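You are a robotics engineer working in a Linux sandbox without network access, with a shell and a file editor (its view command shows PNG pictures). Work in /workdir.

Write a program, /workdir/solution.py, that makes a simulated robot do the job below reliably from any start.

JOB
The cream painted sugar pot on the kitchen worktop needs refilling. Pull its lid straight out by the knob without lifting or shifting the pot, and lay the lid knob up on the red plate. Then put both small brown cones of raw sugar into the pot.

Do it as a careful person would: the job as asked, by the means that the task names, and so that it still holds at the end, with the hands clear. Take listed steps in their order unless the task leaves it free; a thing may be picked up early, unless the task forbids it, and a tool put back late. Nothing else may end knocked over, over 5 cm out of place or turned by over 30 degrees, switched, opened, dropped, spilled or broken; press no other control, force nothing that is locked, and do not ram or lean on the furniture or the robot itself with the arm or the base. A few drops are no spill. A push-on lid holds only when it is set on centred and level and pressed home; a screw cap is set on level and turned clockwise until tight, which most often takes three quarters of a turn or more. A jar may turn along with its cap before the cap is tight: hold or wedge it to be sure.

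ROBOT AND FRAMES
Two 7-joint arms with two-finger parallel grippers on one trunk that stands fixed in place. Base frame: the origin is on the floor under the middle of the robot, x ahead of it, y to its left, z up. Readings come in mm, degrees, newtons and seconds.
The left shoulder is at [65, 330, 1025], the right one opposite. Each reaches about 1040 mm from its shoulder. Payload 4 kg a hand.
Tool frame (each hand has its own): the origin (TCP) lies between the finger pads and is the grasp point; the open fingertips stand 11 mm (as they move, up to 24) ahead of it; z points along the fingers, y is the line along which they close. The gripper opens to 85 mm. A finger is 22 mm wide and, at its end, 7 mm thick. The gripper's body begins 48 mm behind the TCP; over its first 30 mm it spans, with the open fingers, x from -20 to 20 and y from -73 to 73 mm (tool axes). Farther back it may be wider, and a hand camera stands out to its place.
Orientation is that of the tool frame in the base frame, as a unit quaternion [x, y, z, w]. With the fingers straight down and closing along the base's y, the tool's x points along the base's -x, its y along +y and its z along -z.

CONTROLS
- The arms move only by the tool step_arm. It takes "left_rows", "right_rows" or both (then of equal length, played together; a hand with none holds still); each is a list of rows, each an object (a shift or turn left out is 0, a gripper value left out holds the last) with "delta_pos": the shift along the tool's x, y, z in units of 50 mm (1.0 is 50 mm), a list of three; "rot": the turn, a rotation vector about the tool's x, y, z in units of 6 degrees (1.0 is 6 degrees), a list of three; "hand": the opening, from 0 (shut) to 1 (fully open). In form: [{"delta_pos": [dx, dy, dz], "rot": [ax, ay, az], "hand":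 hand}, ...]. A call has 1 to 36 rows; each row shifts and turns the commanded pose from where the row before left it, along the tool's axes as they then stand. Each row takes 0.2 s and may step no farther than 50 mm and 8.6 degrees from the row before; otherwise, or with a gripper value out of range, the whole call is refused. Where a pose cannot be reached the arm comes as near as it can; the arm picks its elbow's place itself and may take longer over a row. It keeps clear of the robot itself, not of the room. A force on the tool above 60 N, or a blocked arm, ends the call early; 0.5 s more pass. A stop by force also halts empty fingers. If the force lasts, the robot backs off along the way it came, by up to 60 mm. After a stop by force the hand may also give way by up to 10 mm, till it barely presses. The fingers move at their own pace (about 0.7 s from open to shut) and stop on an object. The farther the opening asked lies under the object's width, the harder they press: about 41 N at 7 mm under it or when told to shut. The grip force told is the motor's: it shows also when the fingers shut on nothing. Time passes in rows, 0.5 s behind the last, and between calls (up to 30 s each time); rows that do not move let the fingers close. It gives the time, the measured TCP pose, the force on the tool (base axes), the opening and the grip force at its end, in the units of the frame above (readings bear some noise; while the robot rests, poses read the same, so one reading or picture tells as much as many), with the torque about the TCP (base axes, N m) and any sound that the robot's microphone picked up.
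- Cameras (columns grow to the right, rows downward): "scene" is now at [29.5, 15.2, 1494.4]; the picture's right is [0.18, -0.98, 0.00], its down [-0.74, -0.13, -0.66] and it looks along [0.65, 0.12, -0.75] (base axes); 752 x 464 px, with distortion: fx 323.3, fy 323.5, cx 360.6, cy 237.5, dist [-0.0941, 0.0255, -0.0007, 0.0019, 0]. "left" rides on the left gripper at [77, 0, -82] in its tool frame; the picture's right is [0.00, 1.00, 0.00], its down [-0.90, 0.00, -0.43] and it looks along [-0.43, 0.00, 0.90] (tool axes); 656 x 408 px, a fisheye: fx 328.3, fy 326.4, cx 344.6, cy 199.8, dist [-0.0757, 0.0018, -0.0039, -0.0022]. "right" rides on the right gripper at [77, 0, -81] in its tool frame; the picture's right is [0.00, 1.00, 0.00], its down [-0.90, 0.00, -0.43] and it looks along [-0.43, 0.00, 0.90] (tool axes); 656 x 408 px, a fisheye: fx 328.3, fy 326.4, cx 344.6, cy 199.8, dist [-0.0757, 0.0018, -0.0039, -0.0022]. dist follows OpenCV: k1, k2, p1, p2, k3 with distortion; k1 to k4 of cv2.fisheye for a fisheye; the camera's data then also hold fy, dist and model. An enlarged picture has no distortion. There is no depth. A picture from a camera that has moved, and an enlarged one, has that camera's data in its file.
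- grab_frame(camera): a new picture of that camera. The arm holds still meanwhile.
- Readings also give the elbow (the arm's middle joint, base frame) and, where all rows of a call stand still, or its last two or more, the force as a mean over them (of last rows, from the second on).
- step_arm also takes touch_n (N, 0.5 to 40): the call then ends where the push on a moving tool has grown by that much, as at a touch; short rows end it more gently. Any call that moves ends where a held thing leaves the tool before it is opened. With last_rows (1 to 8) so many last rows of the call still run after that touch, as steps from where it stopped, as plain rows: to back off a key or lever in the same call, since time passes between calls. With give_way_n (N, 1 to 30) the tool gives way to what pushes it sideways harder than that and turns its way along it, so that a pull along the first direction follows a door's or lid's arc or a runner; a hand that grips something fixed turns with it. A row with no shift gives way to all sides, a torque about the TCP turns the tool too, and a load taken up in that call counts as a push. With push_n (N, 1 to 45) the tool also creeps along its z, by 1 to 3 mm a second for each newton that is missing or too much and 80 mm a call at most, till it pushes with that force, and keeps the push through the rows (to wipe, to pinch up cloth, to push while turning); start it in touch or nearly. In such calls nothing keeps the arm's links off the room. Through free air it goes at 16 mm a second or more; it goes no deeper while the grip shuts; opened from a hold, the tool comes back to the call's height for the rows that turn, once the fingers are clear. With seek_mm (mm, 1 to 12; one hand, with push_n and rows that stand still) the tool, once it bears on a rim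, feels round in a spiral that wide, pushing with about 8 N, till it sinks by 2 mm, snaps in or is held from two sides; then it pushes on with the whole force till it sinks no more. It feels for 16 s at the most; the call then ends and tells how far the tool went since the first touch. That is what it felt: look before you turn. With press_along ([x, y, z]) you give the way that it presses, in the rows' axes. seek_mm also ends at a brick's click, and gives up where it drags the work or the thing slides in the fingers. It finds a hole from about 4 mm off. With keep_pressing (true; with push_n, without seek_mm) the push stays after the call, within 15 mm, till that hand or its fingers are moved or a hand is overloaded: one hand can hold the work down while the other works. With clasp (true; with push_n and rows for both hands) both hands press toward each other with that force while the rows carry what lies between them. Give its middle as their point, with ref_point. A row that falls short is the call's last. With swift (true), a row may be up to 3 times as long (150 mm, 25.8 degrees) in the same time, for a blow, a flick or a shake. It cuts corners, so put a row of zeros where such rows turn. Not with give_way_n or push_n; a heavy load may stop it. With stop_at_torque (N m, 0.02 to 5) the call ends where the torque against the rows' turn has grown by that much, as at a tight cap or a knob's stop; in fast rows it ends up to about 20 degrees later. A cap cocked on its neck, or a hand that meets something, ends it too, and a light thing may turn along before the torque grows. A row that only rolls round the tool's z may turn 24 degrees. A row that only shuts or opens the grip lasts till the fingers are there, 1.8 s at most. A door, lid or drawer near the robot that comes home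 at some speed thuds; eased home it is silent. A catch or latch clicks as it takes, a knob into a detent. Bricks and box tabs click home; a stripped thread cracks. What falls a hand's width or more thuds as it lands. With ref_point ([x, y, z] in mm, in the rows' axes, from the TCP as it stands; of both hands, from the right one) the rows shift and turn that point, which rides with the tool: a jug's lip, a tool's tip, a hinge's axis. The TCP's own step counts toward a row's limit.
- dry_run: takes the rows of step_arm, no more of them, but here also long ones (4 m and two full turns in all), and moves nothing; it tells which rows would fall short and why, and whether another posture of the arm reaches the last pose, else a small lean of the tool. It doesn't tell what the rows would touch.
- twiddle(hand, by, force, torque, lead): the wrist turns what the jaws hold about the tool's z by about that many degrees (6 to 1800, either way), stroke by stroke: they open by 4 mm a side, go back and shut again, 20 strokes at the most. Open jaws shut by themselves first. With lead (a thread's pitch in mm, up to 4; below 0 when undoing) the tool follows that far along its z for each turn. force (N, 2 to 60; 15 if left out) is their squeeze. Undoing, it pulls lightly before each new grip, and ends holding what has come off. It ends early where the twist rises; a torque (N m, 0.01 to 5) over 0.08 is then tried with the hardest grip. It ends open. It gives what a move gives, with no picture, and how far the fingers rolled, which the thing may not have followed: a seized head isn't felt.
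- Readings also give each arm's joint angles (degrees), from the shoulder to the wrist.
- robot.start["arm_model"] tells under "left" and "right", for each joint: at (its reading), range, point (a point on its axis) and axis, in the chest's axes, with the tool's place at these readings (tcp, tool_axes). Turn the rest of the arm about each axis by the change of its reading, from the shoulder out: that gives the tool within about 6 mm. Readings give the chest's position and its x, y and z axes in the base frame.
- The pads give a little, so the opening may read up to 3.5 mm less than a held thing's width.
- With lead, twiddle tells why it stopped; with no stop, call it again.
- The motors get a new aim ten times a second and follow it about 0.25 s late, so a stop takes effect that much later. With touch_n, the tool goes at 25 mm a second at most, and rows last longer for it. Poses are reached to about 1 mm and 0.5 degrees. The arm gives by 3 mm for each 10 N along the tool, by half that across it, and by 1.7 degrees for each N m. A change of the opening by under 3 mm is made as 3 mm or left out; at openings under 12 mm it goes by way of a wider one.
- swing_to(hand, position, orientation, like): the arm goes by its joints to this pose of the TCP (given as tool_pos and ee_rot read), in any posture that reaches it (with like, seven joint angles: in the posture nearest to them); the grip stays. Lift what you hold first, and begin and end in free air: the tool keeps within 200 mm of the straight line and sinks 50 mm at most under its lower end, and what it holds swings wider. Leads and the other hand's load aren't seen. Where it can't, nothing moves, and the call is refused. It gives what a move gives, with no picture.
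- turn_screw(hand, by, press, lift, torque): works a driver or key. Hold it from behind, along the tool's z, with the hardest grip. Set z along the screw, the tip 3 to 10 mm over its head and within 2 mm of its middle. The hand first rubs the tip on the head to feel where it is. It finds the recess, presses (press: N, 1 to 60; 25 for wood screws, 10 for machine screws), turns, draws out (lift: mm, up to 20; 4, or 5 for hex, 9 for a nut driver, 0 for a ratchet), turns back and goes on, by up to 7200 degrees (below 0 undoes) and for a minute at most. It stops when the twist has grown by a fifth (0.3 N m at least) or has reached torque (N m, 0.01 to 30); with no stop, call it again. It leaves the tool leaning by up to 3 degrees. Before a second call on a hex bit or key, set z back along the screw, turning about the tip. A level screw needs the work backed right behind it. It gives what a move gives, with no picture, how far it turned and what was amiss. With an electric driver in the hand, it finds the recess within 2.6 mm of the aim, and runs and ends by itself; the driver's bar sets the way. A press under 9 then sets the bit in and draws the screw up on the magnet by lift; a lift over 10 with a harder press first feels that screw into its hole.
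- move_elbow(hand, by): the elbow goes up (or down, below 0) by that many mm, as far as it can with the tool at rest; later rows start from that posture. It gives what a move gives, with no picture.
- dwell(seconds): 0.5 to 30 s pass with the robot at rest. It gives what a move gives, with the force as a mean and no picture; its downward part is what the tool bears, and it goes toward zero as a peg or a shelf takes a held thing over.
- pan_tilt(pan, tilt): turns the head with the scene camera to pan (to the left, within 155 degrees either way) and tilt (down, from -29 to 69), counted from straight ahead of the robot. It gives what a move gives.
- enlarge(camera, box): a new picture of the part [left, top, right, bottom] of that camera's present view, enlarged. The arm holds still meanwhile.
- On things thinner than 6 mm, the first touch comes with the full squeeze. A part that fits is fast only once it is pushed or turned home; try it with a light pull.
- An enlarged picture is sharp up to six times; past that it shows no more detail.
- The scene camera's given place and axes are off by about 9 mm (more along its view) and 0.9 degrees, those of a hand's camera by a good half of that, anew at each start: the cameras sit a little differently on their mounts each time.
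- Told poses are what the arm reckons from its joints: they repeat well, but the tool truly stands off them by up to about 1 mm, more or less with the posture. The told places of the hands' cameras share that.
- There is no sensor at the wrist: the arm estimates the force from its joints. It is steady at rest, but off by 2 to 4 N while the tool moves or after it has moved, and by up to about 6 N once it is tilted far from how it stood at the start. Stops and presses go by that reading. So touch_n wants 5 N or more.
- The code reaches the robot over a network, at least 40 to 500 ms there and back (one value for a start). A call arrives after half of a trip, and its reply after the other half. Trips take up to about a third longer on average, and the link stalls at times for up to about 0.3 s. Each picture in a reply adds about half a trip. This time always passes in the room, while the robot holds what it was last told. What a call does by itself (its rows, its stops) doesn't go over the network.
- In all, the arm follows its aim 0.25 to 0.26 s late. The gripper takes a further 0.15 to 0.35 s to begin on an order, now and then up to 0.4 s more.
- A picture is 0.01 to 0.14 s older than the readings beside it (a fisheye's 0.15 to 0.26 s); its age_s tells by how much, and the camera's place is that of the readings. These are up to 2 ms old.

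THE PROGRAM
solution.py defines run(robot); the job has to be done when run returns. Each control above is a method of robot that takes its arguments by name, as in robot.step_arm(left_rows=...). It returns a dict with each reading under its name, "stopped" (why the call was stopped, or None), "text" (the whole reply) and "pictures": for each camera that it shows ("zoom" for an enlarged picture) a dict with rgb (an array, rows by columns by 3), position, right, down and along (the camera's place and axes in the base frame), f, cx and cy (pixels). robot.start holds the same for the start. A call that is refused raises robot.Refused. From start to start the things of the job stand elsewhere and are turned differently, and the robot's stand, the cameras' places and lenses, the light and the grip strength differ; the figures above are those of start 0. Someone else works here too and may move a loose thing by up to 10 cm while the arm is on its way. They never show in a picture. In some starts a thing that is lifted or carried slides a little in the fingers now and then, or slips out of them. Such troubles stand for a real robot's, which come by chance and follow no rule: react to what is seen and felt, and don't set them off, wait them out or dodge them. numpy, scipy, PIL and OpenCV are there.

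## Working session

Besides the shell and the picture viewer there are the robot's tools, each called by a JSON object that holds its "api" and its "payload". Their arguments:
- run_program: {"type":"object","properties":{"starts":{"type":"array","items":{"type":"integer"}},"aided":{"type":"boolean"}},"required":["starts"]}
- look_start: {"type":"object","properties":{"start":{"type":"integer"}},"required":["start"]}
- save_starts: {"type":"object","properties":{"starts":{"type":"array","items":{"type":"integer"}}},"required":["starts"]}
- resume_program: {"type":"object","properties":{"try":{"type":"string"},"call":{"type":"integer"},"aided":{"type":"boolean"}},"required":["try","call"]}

Start 0 reads:
t: 0.0
left_tool_pos: [326.4, 322.9, 1192.9]
left_ee_rot: [-0.001, 1.0, -0.002, -0.001]
left_force: [0.0, 0.0, 0.0]
left_wrist_torque: [0.0, 0.0, 0.0]
left_width: 85.3
left_grip_force: 0.1
left_joint angles: [84.7, -19.1, 56.3, 86.2, 16.1, 104.1, 154.0]
left_elbow: [56.0, 462.9, 1424.0]
right_tool_pos: [459.5, 10.4, 1193.6]
right_ee_rot: [0.001, 1.0, 0.001, 0.0]
right_force: [0.0, 0.0, 0.0]
right_wrist_torque: [0.0, 0.0, 0.0]
right_width: 85.3
right_grip_force: 0.0
right_joint angles: [38.7, 34.9, -5.2, 30.1, 3.2, 114.9, 138.3]
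right_elbow: [251.0, -184.1, 1370.2]
chest position: [-0.2, 0.1, 1024.9]
chest axes: [[1.0, 0.0, 0.0], [0.0, 1.0, 0.0], [0.0, 0.0, 1.0]]
head pan, tilt: [10.1, 48.5]
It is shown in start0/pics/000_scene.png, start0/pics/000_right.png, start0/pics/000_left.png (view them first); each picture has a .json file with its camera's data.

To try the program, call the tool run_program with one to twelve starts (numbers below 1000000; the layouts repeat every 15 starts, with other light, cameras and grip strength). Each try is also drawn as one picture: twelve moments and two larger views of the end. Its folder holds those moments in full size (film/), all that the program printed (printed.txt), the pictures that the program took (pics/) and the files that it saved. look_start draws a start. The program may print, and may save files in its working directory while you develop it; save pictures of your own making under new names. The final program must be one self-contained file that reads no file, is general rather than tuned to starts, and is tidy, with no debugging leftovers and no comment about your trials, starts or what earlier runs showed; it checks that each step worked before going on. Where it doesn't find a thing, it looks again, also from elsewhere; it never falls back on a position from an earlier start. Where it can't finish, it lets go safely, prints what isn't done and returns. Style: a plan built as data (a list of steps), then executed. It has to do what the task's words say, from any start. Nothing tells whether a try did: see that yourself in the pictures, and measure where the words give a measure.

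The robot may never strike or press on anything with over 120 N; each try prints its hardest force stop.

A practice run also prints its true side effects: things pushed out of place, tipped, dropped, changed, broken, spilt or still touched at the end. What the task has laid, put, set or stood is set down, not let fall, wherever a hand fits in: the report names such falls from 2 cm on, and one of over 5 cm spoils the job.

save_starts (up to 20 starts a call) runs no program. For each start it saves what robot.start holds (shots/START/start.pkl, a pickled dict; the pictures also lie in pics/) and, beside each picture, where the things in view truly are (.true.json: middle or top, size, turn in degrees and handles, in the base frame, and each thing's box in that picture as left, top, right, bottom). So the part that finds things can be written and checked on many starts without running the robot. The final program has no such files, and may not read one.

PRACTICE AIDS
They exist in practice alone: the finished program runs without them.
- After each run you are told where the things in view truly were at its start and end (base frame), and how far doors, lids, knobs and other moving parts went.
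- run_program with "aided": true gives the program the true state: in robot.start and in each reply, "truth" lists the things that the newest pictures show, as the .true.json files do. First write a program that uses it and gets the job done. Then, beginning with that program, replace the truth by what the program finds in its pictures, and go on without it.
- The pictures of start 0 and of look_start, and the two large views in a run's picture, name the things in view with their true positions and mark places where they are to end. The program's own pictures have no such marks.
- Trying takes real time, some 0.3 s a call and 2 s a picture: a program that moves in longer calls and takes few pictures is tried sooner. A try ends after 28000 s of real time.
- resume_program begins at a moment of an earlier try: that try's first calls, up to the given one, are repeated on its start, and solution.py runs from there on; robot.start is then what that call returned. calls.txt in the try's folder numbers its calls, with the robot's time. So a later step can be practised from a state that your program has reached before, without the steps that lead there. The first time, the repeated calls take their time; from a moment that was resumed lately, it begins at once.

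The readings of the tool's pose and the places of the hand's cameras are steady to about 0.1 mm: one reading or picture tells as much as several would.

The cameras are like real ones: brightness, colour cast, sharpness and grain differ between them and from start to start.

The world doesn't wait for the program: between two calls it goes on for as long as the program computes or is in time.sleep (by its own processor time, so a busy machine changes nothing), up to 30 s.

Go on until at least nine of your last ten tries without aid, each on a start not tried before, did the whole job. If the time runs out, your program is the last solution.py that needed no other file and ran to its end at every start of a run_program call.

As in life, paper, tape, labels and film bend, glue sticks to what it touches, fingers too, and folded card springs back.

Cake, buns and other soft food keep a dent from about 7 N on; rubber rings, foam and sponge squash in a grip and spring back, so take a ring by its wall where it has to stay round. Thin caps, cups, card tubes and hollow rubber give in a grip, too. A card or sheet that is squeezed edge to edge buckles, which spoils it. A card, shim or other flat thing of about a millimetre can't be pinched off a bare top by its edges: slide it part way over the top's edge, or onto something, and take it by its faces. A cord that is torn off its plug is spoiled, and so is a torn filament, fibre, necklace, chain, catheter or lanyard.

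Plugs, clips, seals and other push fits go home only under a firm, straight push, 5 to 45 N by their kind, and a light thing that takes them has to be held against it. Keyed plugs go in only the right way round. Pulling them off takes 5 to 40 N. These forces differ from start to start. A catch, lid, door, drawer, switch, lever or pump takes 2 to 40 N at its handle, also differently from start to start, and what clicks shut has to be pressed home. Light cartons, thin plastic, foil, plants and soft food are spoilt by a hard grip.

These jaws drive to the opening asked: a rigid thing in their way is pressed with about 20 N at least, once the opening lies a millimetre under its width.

```bash
cd /workdir; ls -laR . | head -50; cat start0/pics/*.json; nproc; python3 -c "import cv2, scipy, numpy; print(cv2.__version__, scipy.__version__, numpy.__version__)"
```

```text
.:
total 16
drwxr-xr-x  4 agent agent 4096 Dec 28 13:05 .
drwxr-xr-x 22 root  root  4096 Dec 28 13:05 ..
drwxr-xr-x  2 agent agent 4096 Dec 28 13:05 pics
drwxr-xr-x  3 agent agent 4096 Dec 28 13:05 start0

./pics:
total 8
drwxr-xr-x 2 agent agent 4096 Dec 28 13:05 .
drwxr-xr-x 4 agent agent 4096 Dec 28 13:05 ..

./start0:
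total 12
drwxr-xr-x 3 agent agent 4096 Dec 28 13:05 .
drwxr-xr-x 4 agent agent 4096 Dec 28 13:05 ..
drwxr-xr-x 2 agent agent 4096 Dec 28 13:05 pics

./start0/pics:
total 1208
drwxr-xr-x 2 agent agent   4096 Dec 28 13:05 .
drwxr-xr-x 3 agent agent   4096 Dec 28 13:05 ..
-rw-r--r-- 1 agent agent    272 Jan  1  1970 000_left.json
-rw-r--r-- 1 agent agent 391862 Jan  1  1970 000_left.png
-rw-r--r-- 1 agent agent    270 Jan  1  1970 000_right.json
-rw-r--r-- 1 agent agent 355792 Jan  1  1970 000_right.png
-rw-r--r-- 1 agent agent    273 Jan  1  1970 000_scene.json
-rw-r--r-- 1 agent agent 466589 Jan  1  1970 000_scene.png
{"position": [250.6, 323.1, 1275.1], "right": [-0.0017, 1.0, -0.0035], "down": [0.9042, 0.0031, 0.427], "along": [0.4271, -0.0025, -0.9042], "f": 328.3, "cx": 344.6, "cy": 199.8, "fy": 326.4, "dist": [-0.0757, 0.0018, -0.0039, -0.0022], "model": "fisheye", "age_s": 0.234}{"position": [382.7, 10.9, 1275.4], "right": [0.0009, 1.0, 0.0017], "down": [0.9031, -0.0015, 0.4295], "along": [0.4295, 0.0012, -0.9031], "f": 328.3, "cx": 344.6, "cy": 199.8, "fy": 326.4, "dist": [-0.0757, 0.0018, -0.0039, -0.0022], "model": "fisheye", "age_s": 0.173}{"position": [29.5, 15.2, 1494.4], "right": [0.1755, -0.9845, 0.0], "down": [-0.7375, -0.1315, -0.6624], "along": [0.6522, 0.1163, -0.7491], "f": 323.3, "cx": 360.6, "cy": 237.5, "fy": 323.5, "dist": [-0.0941, 0.0255, -0.0007, 0.0019, 0], "model": "radial", "age_s": 0.026}2
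4.12.0 1.16.1 2.3.5
```

View /workdir/start0/pics/000_scene.png

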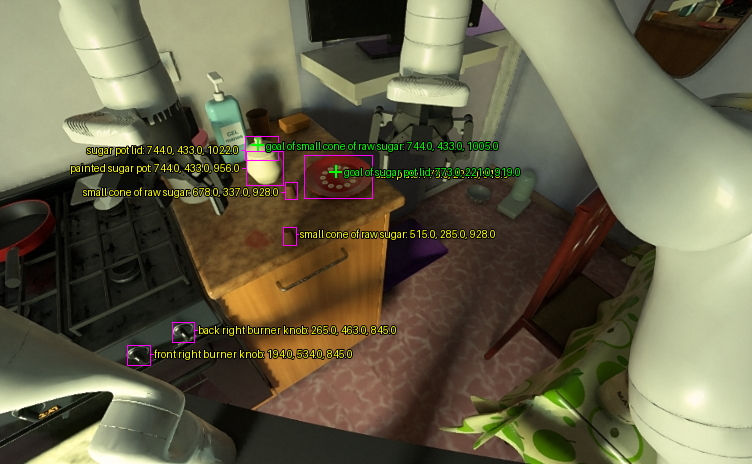

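View /workdir/start0/pics/000_right.png

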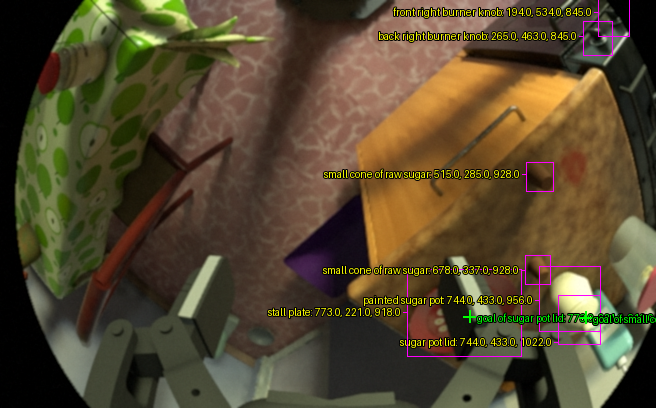

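View /workdir/start0/pics/000_left.png

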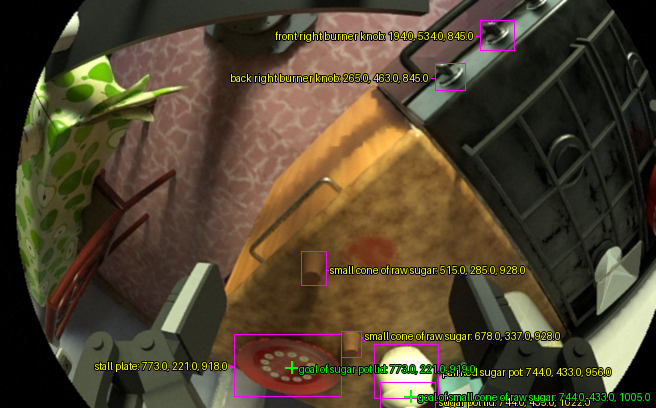

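{"api": "save_starts", "payload": {"starts": [0,1,2,3,4,5,6,7,8,9,10,11,12,13,14]}}

```text
shots/0: start.pkl, pics/000_scene.true.json, pics/000_right.true.json, pics/000_left.true.json
shots/1: start.pkl, pics/000_scene.true.json, pics/000_right.true.json, pics/000_left.true.json
shots/2: start.pkl, pics/000_scene.true.json, pics/000_right.true.json, pics/000_left.true.json
shots/3: start.pkl, pics/000_scene.true.json, pics/000_right.true.json, pics/000_left.true.json
shots/4: start.pkl, pics/000_scene.true.json, pics/000_right.true.json, pics/000_left.true.json
shots/5: start.pkl, pics/000_scene.true.json, pics/000_right.true.json, pics/000_left.true.json
shots/6: start.pkl, pics/000_scene.true.json, pics/000_right.true.json, pics/000_left.true.json
shots/7: start.pkl, pics/000_scene.true.json, pics/000_right.true.json, pics/000_left.true.json
shots/8: start.pkl, pics/000_scene.true.json, pics/000_right.true.json, pics/000_left.true.json
shots/9: start.pkl, pics/000_scene.true.json, pics/000_right.true.json, pics/000_left.true.json
shots/10: start.pkl, pics/000_scene.true.json, pics/000_right.true.json, pics/000_left.true.json
shots/11: start.pkl, pics/000_scene.true.json, pics/000_right.true.json, pics/000_left.true.json
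shots/12: start.pkl, pics/000_scene.true.json, pics/000_right.true.json, pics/000_left.true.json
shots/13: start.pkl, pics/000_scene.true.json, pics/000_right.true.json, pics/000_left.true.json
shots/14: start.pkl, pics/000_scene.true.json, pics/000_right.true.json, pics/000_left.true.json
```

```bash
cd /workdir; ls shots/0 shots/0/pics; cat shots/0/pics/000_scene.true.json; echo; python3 -c "
import pickle
d=pickle.load(open('shots/0/start.pkl','rb'))
for k,v in d.items():
    if k=='pictures':
        for c,p in v.items(): print(c,{a:(b if a!='rgb' else b.shape) for a,b in p.items()})
    else: print(k,v)
"
```

```text
shots/0:
pics
start.pkl

shots/0/pics:
000_left.json
000_left.png
000_left.true.json
000_right.json
000_right.png
000_right.true.json
000_scene.json
000_scene.png
000_scene.true.json
{"time_s": 0.0, "things": [{"name": "sugar pot lid", "centre": [744.0, 433.0, 1022.0], "size": [90.0, 90.0, 40.0], "yaw": 115.0, "tilt": 0, "foot_top_z": [1002.0, 1042.0], "box": [245, 136, 278, 160]}, {"name": "stall plate", "centre": [773.0, 221.0, 918.0], "size": [200.0, 173.0, 17.0], "yaw": -135.0, "tilt": 0, "foot_top_z": [910.0, 927.0], "box": [304, 155, 372, 198]}, {"name": "small cone of raw sugar", "centre": [678.0, 337.0, 928.0], "size": [34.0, 34.0, 36.0], "yaw": -68.0, "tilt": 0, "foot_top_z": [910.0, 946.0], "box": [285, 182, 297, 199]}, {"name": "painted sugar pot", "centre": [744.0, 433.0, 956.0], "size": [104.0, 99.0, 92.0], "yaw": 115.0, "tilt": 0, "foot_top_z": [910.0, 1002.0], "box": [246, 151, 283, 185]}, {"name": "small cone of raw sugar", "centre": [515.0, 285.0, 928.0], "size": [34.0, 34.0, 36.0], "yaw": 165.0, "tilt": 0, "foot_top_z": [910.0, 946.0], "box": [283, 227, 296, 245]}, {"name": "back right burner knob", "centre": [265.0, 463.0, 845.0], "handles":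 [[259.0, 457.0, 845.0]], "moves": "turns", "axis": [0.71, 0.71, 0.0], "pivot": [272.0, 470.0, 845.0], "now": -0.0, "shut_open": [0.0, 160.0], "box": [172, 322, 194, 342]}, {"name": "front right burner knob", "centre": [194.0, 534.0, 845.0], "handles": [[188.0, 528.0, 845.0]], "moves": "turns", "axis": [0.71, 0.71, 0.0], "pivot": [202.0, 541.0, 845.0], "now": 0.0, "shut_open": [0.0, 160.0], "box": [127, 345, 150, 365]}]}
stopped None
text t: 0.0
left_tool_pos: [326.4, 322.9, 1192.9]
left_ee_rot: [-0.001, 1.0, -0.002, -0.001]
left_force: [0.0, 0.0, 0.0]
left_wrist_torque: [0.0, 0.0, 0.0]
left_width: 85.3
left_grip_force: 0.1
left_joint angles: [84.7, -19.1, 56.3, 86.2, 16.1, 104.1, 154.0]
left_elbow: [56.0, 462.9, 1424.0]
right_tool_pos: [459.5, 10.4, 1193.6]
right_ee_rot: [0.001, 1.0, 0.001, 0.0]
right_force: [0.0, 0.0, 0.0]
right_wrist_torque: [0.0, 0.0, 0.0]
right_width: 85.3
right_grip_force: 0.0
right_joint angles: [38.7, 34.9, -5.2, 30.1, 3.2, 114.9, 138.3]
right_elbow: [251.0, -184.1, 1370.2]
chest position: [-0.2, 0.1, 1024.9]
chest axes: [[1.0, 0.0, 0.0], [0.0, 1.0, 0.0], [0.0, 0.0, 1.0]]
head pan, tilt: [10.1, 48.5]
t 0.0
left_tool_pos [326.4, 322.9, 1192.9]
left_ee_rot [-0.001, 1.0, -0.002, -0.001]
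left_force [0.0, 0.0, 0.0]
left_wrist_torque [0.0, 0.0, 0.0]
left_width 85.3
left_grip_force 0.1
left_joint angles [84.7, -19.1, 56.3, 86.2, 16.1, 104.1, 154.0]
left_elbow [56.0, 462.9, 1424.0]
right_tool_pos [459.5, 10.4, 1193.6]
right_ee_rot [0.001, 1.0, 0.001, 0.0]
right_force [0.0, 0.0, 0.0]
right_wrist_torque [0.0, 0.0, 0.0]
right_width 85.3
right_grip_force 0.0
right_joint angles [38.7, 34.9, -5.2, 30.1, 3.2, 114.9, 138.3]
right_elbow [251.0, -184.1, 1370.2]
chest position [-0.2, 0.1, 1024.9]
chest axes [[1.0, 0.0, 0.0], [0.0, 1.0, 0.0], [0.0, 0.0, 1.0]]
head pan, tilt [10.1, 48.5]
scene {'position': array([  29.5,   15.2, 1494.4]), 'right': array([ 0.1755, -0.9845,  0.    ]), 'down': array([-0.7375, -0.1315, -0.6624]), 'along': array([ 0.6522,  0.1163, -0.7491]), 'f': 323.3, 'cx': 360.6, 'cy': 237.5, 'fy': 323.5, 'dist': array([-0.0941,  0.0255, -0.0007,  0.0019,  0.    ]), 'model': 'radial', 'age_s': 0.026, 'rgb': (464, 752, 3)}
right {'position': array([ 382.7,   10.9, 1275.4]), 'right': array([9.0e-04, 1.0e+00, 1.7e-03]), 'down': array([ 0.9031, -0.0015,  0.4295]), 'along': array([ 0.4295,  0.0012, -0.9031]), 'f': 328.3, 'cx': 344.6, 'cy': 199.8, 'fy': 326.4, 'dist': array([-0.0757,  0.0018, -0.0039, -0.0022]), 'model': 'fisheye', 'age_s': 0.173, 'rgb': (408, 656, 3)}
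left {'position': array([ 250.6,  323.1, 1275.1]), 'right': array([-0.0017,  1.    , -0.0035]), 'down': array([0.9042, 0.0031, 0.427 ]), 'along': array([ 0.4271, -0.0025, -0.9042]), 'f': 328.3, 'cx': 344.6, 'cy': 199.8, 'fy': 326.4, 'dist': array([-0.0757,  0.0018, -0.0039, -0.0022]), 'model': 'fisheye', 'age_s': 0.234, 'rgb': (408, 656, 3)}
arm_model {'left': {'at': [84.75, -19.12, 56.28, 86.22, 16.05, 104.12, 153.97], 'range': [[-175.0, 175.0], [-126.0, 126.0], [-175.0, 175.0], [2.0, 145.0], [-175.0, 175.0], [-117.0, 117.0], [-175.0, 175.0]], 'point': [[60.0, 330.0, -128.4], [65.4, 330.5, 0.0], [65.4, 399.7, 198.8], [56.0, 463.0, 399.3], [234.8, 369.4, 451.8], [327.1, 324.3, 477.6], [326.7, 323.5, 310.2]], 'axis': [[0.0, 0.0, -1.0], [0.9958, 0.0916, 0.0], [-0.03, 0.3262, 0.9448], [0.4809, 0.8334, -0.2724], [0.8724, -0.4237, 0.2437], [0.4379, 0.899, -0.0045], [-0.0022, -0.0039, -1.0]], 'slides': [False, False, False, False, False, False, False], 'tcp': [326.4, 323.0, 168.1], 'tool_axes': [[-1.0, -0.001, 0.0022], [-0.001, 1.0, -0.0039], [-0.0022, -0.0039, -1.0]]}, 'right': {'at': [38.73, 34.93, -5.17, 30.13, 3.23, 114.95, 138.29], 'range': [[-175.0, 175.0], [-126.0, 126.0], [-175.0, 175.0], [2.0, 145.0], [-175.0, 175.0], [-117.0, 117.0], [-175.0, 175.0]], 'point': [[60.0, -330.0, -128.4], [63.4, -334.2, 0.0], [161.3, -263.8, 172.5], [251.0, -183.8, 345.3], [387.9, -53.7, 433.7], [459.6, 10.1, 478.5], [459.6, 10.5, 311.0]], 'axis': [[0.0, 0.0, 1.0], [-0.6256, 0.7801, 0.0], [-0.4467, -0.3583, -0.8198], [-0.6807, 0.7307, 0.0516], [-0.6778, -0.6016, -0.4227], [-0.664, 0.7477, 0.0006], [-0.0004, -0.0012, 1.0]], 'slides': [False, False, False, False, False, False, False], 'tcp': [459.6, 10.6, 169.0], 'tool_axes': [[-1.0, 0.0018, -0.0004], [0.0018, 1.0, 0.0012], [0.0004, 0.0012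, -1.0]]}}
```

```bash
cd /workdir; python3 -c "
import pickle,json
for s in range(15):
    d=pickle.load(open(f'shots/{s}/start.pkl','rb'))
    print('==',s,d['left_tool_pos'],d['right_tool_pos'],d['head pan, tilt'],d['chest position'],d['left_ee_rot'],d['right_ee_rot'],d['pictures']['scene']['position'])
    seen={}
    for c in ['scene','left','right']:
        for t in json.load(open(f'shots/{s}/pics/000_{c}.true.json'))['things']:
            if 'burner' in t['name']: continue
            seen.setdefault((t['name'],tuple(t['centre'])),[t,[]])[1].append(c)
    for k,(t,c) in sorted(seen.items()): print('   ',k,t.get('size'),t.get('yaw'),t.get('tilt'),t.get('foot_top_z'),c)
"
python3 -c "
import cv2,numpy as np
for k,rng in enumerate([range(0,6),range(6,12),range(12,15)]):
    ims=[cv2.imread(f'shots/{s}/pics/000_scene.png') for s in rng]
    if len(ims)%2: ims.append(ims[0]*0)
    cv2.imwrite(f'/tmp/m{k}.png',np.vstack([np.hstack(ims[i:i+2]) for i in range(0,len(ims),2)]))
"
```

```text
== 0 [326.4, 322.9, 1192.9] [459.5, 10.4, 1193.6] [10.1, 48.5] [-0.2, 0.1, 1024.9] [-0.001, 1.0, -0.002, -0.001] [0.001, 1.0, 0.001, 0.0] [  29.5   15.2 1494.4]
    ('painted sugar pot', (744.0, 433.0, 956.0)) [104.0, 99.0, 92.0] 115.0 0 [910.0, 1002.0] ['scene', 'left', 'right']
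    ('small cone of raw sugar', (515.0, 285.0, 928.0)) [34.0, 34.0, 36.0] 165.0 0 [910.0, 946.0] ['scene', 'left', 'right']
    ('small cone of raw sugar', (678.0, 337.0, 928.0)) [34.0, 34.0, 36.0] -68.0 0 [910.0, 946.0] ['scene', 'left', 'right']
    ('stall plate', (773.0, 221.0, 918.0)) [200.0, 173.0, 17.0] -135.0 0 [910.0, 927.0] ['scene', 'left', 'right']
    ('sugar pot lid', (744.0, 433.0, 1022.0)) [90.0, 90.0, 40.0] 115.0 0 [1002.0, 1042.0] ['scene', 'left', 'right']
== 1 [350.9, 415.2, 1213.8] [372.1, 52.3, 1194.1] [61.2, 46.1] [-0.0, 0.1, 1024.6] [0.0, 1.0, 0.0, 0.0] [0.0, 1.0, 0.001, 0.0] [ -12.9   78.3 1498. ]
    ('jar of mayonnaise', (520.0, -190.0, 845.0)) [92.0, 92.0, 170.0] -70.0 0 [760.0, 930.0] ['scene', 'left', 'right']
    ('painted sugar pot', (220.0, 779.0, 956.0)) [104.0, 99.0, 92.0] -90.0 0 [910.0, 1002.0] ['scene', 'left', 'right']
    ('small cone of raw sugar', (53.0, 584.0, 928.0)) [34.0, 34.0, 36.0] -48.0 0 [910.0, 946.0] ['scene', 'left', 'right']
    ('small cone of raw sugar', (185.0, 642.0, 928.0)) [34.0, 34.0, 36.0] 144.0 0 [910.0, 946.0] ['scene', 'left', 'right']
    ('stall plate', (341.0, 586.0, 918.0)) [200.0, 173.0, 17.0] -113.0 0 [910.0, 927.0] ['scene', 'left', 'right']
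    ('sugar pot lid', (220.0, 779.0, 1022.0)) [90.0, 90.0, 40.0] -90.0 0 [1002.0, 1042.0] ['scene', 'left', 'right']
== 2 [268.3, 263.5, 1257.0] [371.3, 61.7, 1193.4] [11.2, 35.8] [-0.0, 0.0, 1024.8] [0.0, 1.0, 0.0, 0.0] [0.0, 1.0, 0.001, 0.0] [  40.1   18.9 1515.1]
    ('painted sugar pot', (733.0, 351.0, 956.0)) [104.0, 99.0, 92.0] -135.0 0 [910.0, 1002.0] ['scene', 'left', 'right']
    ('small cone of raw sugar', (409.0, 374.0, 928.0)) [34.0, 34.0, 36.0] -138.0 0 [910.0, 946.0] ['scene', 'left', 'right']
    ('small cone of raw sugar', (590.0, 369.0, 928.0)) [34.0, 34.0, 36.0] 37.0 0 [910.0, 946.0] ['scene', 'left', 'right']
    ('stall plate', (725.0, 174.0, 918.0)) [200.0, 173.0, 17.0] -135.0 0 [910.0, 927.0] ['scene', 'left', 'right']
    ('sugar pot lid', (733.0, 351.0, 1022.0)) [90.0, 90.0, 40.0] -135.0 0 [1002.0, 1042.0] ['scene', 'left', 'right']
== 3 [336.2, 427.1, 1193.5] [373.6, 45.0, 1193.8] [15.0, 36.2] [0.1, -0.0, 1025.0] [-0.002, 1.0, -0.002, 0.002] [0.0, 1.0, 0.001, 0.0] [  38.4   25.3 1514.4]
    ('hand gel pump', (773.0, 519.0, 1172.0)) None None None None ['scene', 'left', 'right']
    ('painted sugar pot', (738.0, 420.0, 956.0)) [104.0, 99.0, 92.0] -114.0 0 [910.0, 1002.0] ['scene', 'left', 'right']
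    ('small cone of raw sugar', (479.0, 424.0, 928.0)) [34.0, 34.0, 36.0] -61.0 0 [910.0, 946.0] ['scene', 'left', 'right']
    ('small cone of raw sugar', (572.0, 289.0, 928.0)) [34.0, 34.0, 36.0] -102.0 0 [910.0, 946.0] ['scene', 'left', 'right']
    ('stall plate', (775.0, 168.0, 918.0)) [200.0, 173.0, 17.0] -148.0 0 [910.0, 927.0] ['scene', 'left', 'right']
    ('storage tub', (622.0, 580.0, 985.0)) [144.0, 137.0, 150.0] -135.0 0 [910.0, 1060.0] ['scene', 'left', 'right']
    ('sugar pot lid', (738.0, 420.0, 1022.0)) [90.0, 90.0, 40.0] -114.0 0 [1002.0, 1042.0] ['scene', 'left', 'right']
    ('tub lid', (622.0, 580.0, 1066.0)) [152.0, 152.0, 12.0] -135.0 0 [1060.0, 1072.0] ['scene', 'left', 'right']
== 4 [293.6, 353.5, 1234.1] [372.1, 55.1, 1193.8] [10.1, 40.8] [0.1, 0.0, 1024.8] [0.0, 1.0, 0.0, 0.0] [0.0, 1.0, 0.001, 0.0] [  36.6   16.5 1506.5]
    ('painted sugar pot', (768.0, 386.0, 956.0)) [104.0, 99.0, 92.0] -135.0 0 [910.0, 1002.0] ['scene', 'left', 'right']
    ('small cone of raw sugar', (557.0, 395.0, 928.0)) [34.0, 34.0, 36.0] -171.0 0 [910.0, 946.0] ['scene', 'left', 'right']
    ('small cone of raw sugar', (614.0, 306.0, 928.0)) [34.0, 34.0, 36.0] -139.0 0 [910.0, 946.0] ['scene', 'left', 'right']
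    ('stall plate', (761.0, 209.0, 918.0)) [200.0, 173.0, 17.0] -135.0 0 [910.0, 927.0] ['scene', 'left', 'right']
    ('sugar pot lid', (768.0, 386.0, 1022.0)) [90.0, 90.0, 40.0] -135.0 0 [1002.0, 1042.0] ['scene', 'left', 'right']
== 5 [332.1, 430.1, 1193.8] [373.2, 47.8, 1224.1] [25.9, 40.1] [0.0, 0.1, 1024.9] [0.0, 1.0, 0.0, 0.001] [0.0, 1.0, 0.001, 0.001] [  29.1   41.4 1507.6]
    ('painted sugar pot', (711.0, 405.0, 956.0)) [104.0, 99.0, 92.0] -65.0 0 [910.0, 1002.0] ['scene', 'left', 'right']
    ('small cone of raw sugar', (388.0, 428.0, 928.0)) [34.0, 34.0, 36.0] 164.0 0 [910.0, 946.0] ['scene', 'left', 'right']
    ('small cone of raw sugar', (531.0, 272.0, 928.0)) [34.0, 34.0, 36.0] -44.0 0 [910.0, 946.0] ['scene', 'left', 'right']
    ('stall plate', (779.0, 187.0, 918.0)) [200.0, 173.0, 17.0] -124.0 0 [910.0, 927.0] ['scene', 'left', 'right']
    ('storage tub', (653.0, 611.0, 985.0)) [144.0, 137.0, 150.0] -135.0 0 [910.0, 1060.0] ['scene', 'left', 'right']
    ('sugar pot lid', (711.0, 405.0, 1022.0)) [90.0, 90.0, 40.0] -65.0 0 [1002.0, 1042.0] ['scene', 'left', 'right']
    ('tub lid', (653.0, 611.0, 1066.0)) [152.0, 152.0, 12.0] -135.0 0 [1060.0, 1072.0] ['scene', 'left', 'right']
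== 6 [338.8, 311.6, 1193.3] [458.5, 31.3, 1192.8] [22.5, 37.5] [0.1, 0.1, 1024.9] [0.0, 1.0, 0.0, 0.0] [0.0, 1.0, 0.001, 0.001] [  33.5   37.  1512.1]
    ('painted sugar pot', (816.0, 363.0, 956.0)) [104.0, 99.0, 92.0] -135.0 0 [910.0, 1002.0] ['scene', 'left', 'right']
    ('small cone of raw sugar', (564.0, 387.0, 928.0)) [34.0, 34.0, 36.0] -45.0 0 [910.0, 946.0] ['scene', 'left', 'right']
    ('small cone of raw sugar', (717.0, 385.0, 928.0)) [34.0, 34.0, 36.0] 124.0 0 [910.0, 946.0] ['scene', 'left', 'right']
    ('stall plate', (809.0, 187.0, 918.0)) [200.0, 173.0, 17.0] -135.0 0 [910.0, 927.0] ['scene', 'left', 'right']
    ('sugar pot lid', (816.0, 363.0, 1022.0)) [90.0, 90.0, 40.0] -135.0 0 [1002.0, 1042.0] ['scene', 'left', 'right']
== 7 [363.9, 404.2, 1193.6] [371.2, 62.9, 1193.8] [32.2, 27.9] [0.1, 0.1, 1024.8] [0.0, 1.0, 0.001, 0.0] [-0.001, 1.0, 0.001, 0.001] [  30.8   54.7 1528.9]
    ('painted sugar pot', (751.0, 444.0, 956.0)) [104.0, 99.0, 92.0] -62.0 0 [910.0, 1002.0] ['scene', 'left', 'right']
    ('small cone of raw sugar', (564.0, 398.0, 928.0)) [34.0, 34.0, 36.0] -139.0 0 [910.0, 946.0] ['scene', 'left', 'right']
    ('small cone of raw sugar', (596.0, 442.0, 928.0)) [34.0, 34.0, 36.0] 169.0 0 [910.0, 946.0] ['scene', 'left', 'right']
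    ('stall plate', (768.0, 217.0, 918.0)) [200.0, 173.0, 17.0] -135.0 0 [910.0, 927.0] ['scene', 'left', 'right']
    ('storage tub', (648.0, 605.0, 985.0)) [144.0, 137.0, 150.0] -135.0 0 [910.0, 1060.0] ['scene', 'left', 'right']
    ('sugar pot lid', (751.0, 444.0, 1022.0)) [90.0, 90.0, 40.0] -62.0 0 [1002.0, 1042.0] ['scene', 'left', 'right']
    ('tub lid', (648.0, 605.0, 1066.0)) [152.0, 152.0, 12.0] -135.0 0 [1060.0, 1072.0] ['scene', 'left', 'right']
== 8 [327.2, 324.3, 1193.1] [373.6, 45.3, 1194.1] [19.4, 40.5] [-0.0, -0.1, 1024.9] [-0.001, 1.0, 0.001, 0.0] [0.002, 1.0, 0.0, 0.0] [  33.    31.3 1507.1]
    ('painted sugar pot', (749.0, 367.0, 956.0)) [104.0, 99.0, 92.0] -135.0 0 [910.0, 1002.0] ['scene', 'left', 'right']
    ('small cone of raw sugar', (535.0, 260.0, 928.0)) [34.0, 34.0, 36.0] 62.0 0 [910.0, 946.0] ['scene', 'left', 'right']
    ('small cone of raw sugar', (546.0, 475.0, 928.0)) [34.0, 34.0, 36.0] 46.0 0 [910.0, 946.0] ['scene', 'left', 'right']
    ('stall plate', (742.0, 190.0, 918.0)) [200.0, 173.0, 17.0] -135.0 0 [910.0, 927.0] ['scene', 'left', 'right']
    ('storage tub', (621.0, 579.0, 985.0)) [144.0, 137.0, 150.0] -135.0 0 [910.0, 1060.0] ['scene', 'left', 'right']
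    ('sugar pot lid', (749.0, 367.0, 1022.0)) [90.0, 90.0, 40.0] -135.0 0 [1002.0, 1042.0] ['scene', 'left', 'right']
    ('tub lid', (621.0, 579.0, 1066.0)) [152.0, 152.0, 12.0] -135.0 0 [1060.0, 1072.0] ['scene', 'left', 'right']
== 9 [325.8, 434.7, 1193.1] [376.2, -1.9, 1233.5] [18.9, 35.5] [0.1, -0.0, 1024.9] [0.0, 1.0, 0.0, -0.001] [0.0, 1.0, 0.0, 0.0] [  36.9   31.8 1515.5]
    ('painted sugar pot', (781.0, 452.0, 956.0)) [104.0, 99.0, 92.0] 144.0 0 [910.0, 1002.0] ['scene', 'left', 'right']
    ('small cone of raw sugar', (602.0, 477.0, 928.0)) [34.0, 34.0, 36.0] -150.0 0 [910.0, 946.0] ['scene', 'left', 'right']
    ('small cone of raw sugar', (692.0, 356.0, 928.0)) [34.0, 34.0, 36.0] -144.0 0 [910.0, 946.0] ['scene', 'left', 'right']
    ('stall plate', (745.0, 182.0, 918.0)) [200.0, 173.0, 17.0] 40.0 0 [910.0, 927.0] ['scene', 'left', 'right']
    ('storage tub', (657.0, 615.0, 985.0)) [144.0, 137.0, 150.0] -135.0 0 [910.0, 1060.0] ['scene', 'left', 'right']
    ('sugar pot lid', (781.0, 452.0, 1022.0)) [90.0, 90.0, 40.0] 144.0 0 [1002.0, 1042.0] ['scene', 'left', 'right']
    ('tub lid', (657.0, 615.0, 1066.0)) [152.0, 152.0, 12.0] -135.0 0 [1060.0, 1072.0] ['scene', 'left', 'right']
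== 10 [372.2, 395.8, 1193.6] [459.5, 10.4, 1193.6] [37.8, 28.7] [0.0, -0.0, 1024.7] [0.0, 1.0, 0.0, 0.0] [0.002, 1.0, 0.0, 0.0] [  24.7   62.7 1527.5]
    ('painted sugar pot', (875.0, 400.0, 956.0)) [104.0, 99.0, 92.0] -53.0 0 [910.0, 1002.0] ['scene', 'left', 'right']
    ('small cone of raw sugar', (516.0, 424.0, 928.0)) [34.0, 34.0, 36.0] 141.0 0 [910.0, 946.0] ['scene', 'left', 'right']
    ('small cone of raw sugar', (666.0, 354.0, 928.0)) [34.0, 34.0, 36.0] 103.0 0 [910.0, 946.0] ['scene', 'left', 'right']
    ('stall plate', (788.0, 206.0, 918.0)) [200.0, 173.0, 17.0] -138.0 0 [910.0, 927.0] ['scene', 'left', 'right']
    ('storage tub', (687.0, 614.0, 985.0)) [144.0, 137.0, 150.0] -135.0 0 [910.0, 1060.0] ['scene', 'left', 'right']
    ('sugar pot lid', (875.0, 400.0, 1022.0)) [90.0, 90.0, 40.0] -53.0 0 [1002.0, 1042.0] ['scene', 'left', 'right']
    ('tub lid', (687.0, 614.0, 1066.0)) [152.0, 152.0, 12.0] -135.0 0 [1060.0, 1072.0] ['scene', 'left', 'right']
== 11 [319.7, 330.1, 1193.5] [373.8, 42.3, 1194.0] [19.6, 47.5] [0.2, -0.1, 1024.9] [0.0, 1.0, 0.0, 0.0] [-0.001, 1.0, 0.001, 0.001] [  26.7   29.6 1495.9]
    ('painted sugar pot', (753.0, 445.0, 956.0)) [104.0, 99.0, 92.0] 47.0 0 [910.0, 1002.0] ['scene', 'left', 'right']
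    ('small cone of raw sugar', (611.0, 528.0, 928.0)) [34.0, 34.0, 36.0] -44.0 0 [910.0, 946.0] ['scene', 'left', 'right']
    ('small cone of raw sugar', (650.0, 407.0, 928.0)) [34.0, 34.0, 36.0] 60.0 0 [910.0, 946.0] ['scene', 'left', 'right']
    ('stall plate', (786.0, 246.0, 918.0)) [200.0, 173.0, 17.0] -135.0 0 [910.0, 927.0] ['scene', 'left', 'right']
    ('sugar pot lid', (753.0, 445.0, 1022.0)) [90.0, 90.0, 40.0] 47.0 0 [1002.0, 1042.0] ['scene', 'left', 'right']
== 12 [306.6, 448.3, 1193.6] [459.9, 7.3, 1193.3] [14.4, 37.8] [-0.2, 0.1, 1024.6] [-0.001, 1.0, 0.0, 0.0] [0.001, 1.0, 0.0, 0.0] [  37.4   24.1 1511.5]
    ('painted sugar pot', (775.0, 393.0, 956.0)) [104.0, 99.0, 92.0] -135.0 0 [910.0, 1002.0] ['scene', 'left', 'right']
    ('small cone of raw sugar', (551.0, 313.0, 928.0)) [34.0, 34.0, 36.0] -180.0 0 [910.0, 946.0] ['scene', 'left', 'right']
    ('small cone of raw sugar', (583.0, 449.0, 928.0)) [34.0, 34.0, 36.0] 146.0 0 [910.0, 946.0] ['scene', 'left', 'right']
    ('stall plate', (735.0, 197.0, 918.0)) [200.0, 173.0, 17.0] -48.0 0 [910.0, 927.0] ['scene', 'left', 'right']
    ('storage tub', (648.0, 605.0, 985.0)) [144.0, 137.0, 150.0] -135.0 0 [910.0, 1060.0] ['scene', 'left', 'right']
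    ('sugar pot lid', (775.0, 393.0, 1022.0)) [90.0, 90.0, 40.0] -135.0 0 [1002.0, 1042.0] ['scene', 'left', 'right']
    ('tub lid', (648.0, 605.0, 1066.0)) [152.0, 152.0, 12.0] -135.0 0 [1060.0, 1072.0] ['scene', 'left', 'right']
== 13 [279.6, 365.0, 1249.9] [459.5, 22.1, 1194.1] [17.3, 33.9] [0.1, 0.1, 1024.8] [0.0, 1.0, 0.0, 0.0] [0.001, 1.0, 0.001, 0.001] [  38.8   29.5 1518.2]
    ('painted sugar pot', (801.0, 480.0, 956.0)) [104.0, 99.0, 92.0] 147.0 0 [910.0, 1002.0] ['scene', 'left', 'right']
    ('small cone of raw sugar', (478.0, 441.0, 928.0)) [34.0, 34.0, 36.0] 24.0 0 [910.0, 946.0] ['scene', 'left', 'right']
    ('small cone of raw sugar', (560.0, 420.0, 928.0)) [34.0, 34.0, 36.0] 6.0 0 [910.0, 946.0] ['scene', 'left', 'right']
    ('stall plate', (803.0, 252.0, 918.0)) [200.0, 173.0, 17.0] -135.0 0 [910.0, 927.0] ['scene', 'left', 'right']
    ('sugar pot lid', (801.0, 480.0, 1022.0)) [90.0, 90.0, 40.0] 147.0 0 [1002.0, 1042.0] ['scene', 'left', 'right']
== 14 [325.1, 325.6, 1193.3] [459.0, -18.5, 1192.9] [-0.9, 46.4] [-0.2, -0.1, 1024.9] [0.0, 1.0, 0.0, 0.0] [-0.001, 1.0, 0.0, -0.001] [ 3.3000e+01 -1.4000e+00  1.4976e+03]
    ('painted sugar pot', (732.0, 351.0, 956.0)) [104.0, 99.0, 92.0] -135.0 0 [910.0, 1002.0] ['scene', 'left', 'right']
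    ('small cone of raw sugar', (593.0, 271.0, 928.0)) [34.0, 34.0, 36.0] 78.0 0 [910.0, 946.0] ['scene', 'left', 'right']
    ('small cone of raw sugar', (614.0, 382.0, 928.0)) [34.0, 34.0, 36.0] -79.0 0 [910.0, 946.0] ['scene', 'left', 'right']
    ('stall plate', (725.0, 174.0, 918.0)) [200.0, 173.0, 17.0] -135.0 0 [910.0, 927.0] ['scene', 'left', 'right']
    ('storage tub', (605.0, 563.0, 985.0)) [144.0, 137.0, 150.0] -135.0 0 [910.0, 1060.0] ['scene', 'left', 'right']
    ('sugar pot lid', (732.0, 351.0, 1022.0)) [90.0, 90.0, 40.0] -135.0 0 [1002.0, 1042.0] ['scene', 'left', 'right']
    ('tub lid', (605.0, 563.0, 1066.0)) [152.0, 152.0, 12.0] -135.0 0 [1060.0, 1072.0] ['scene', 'left', 'right']
```

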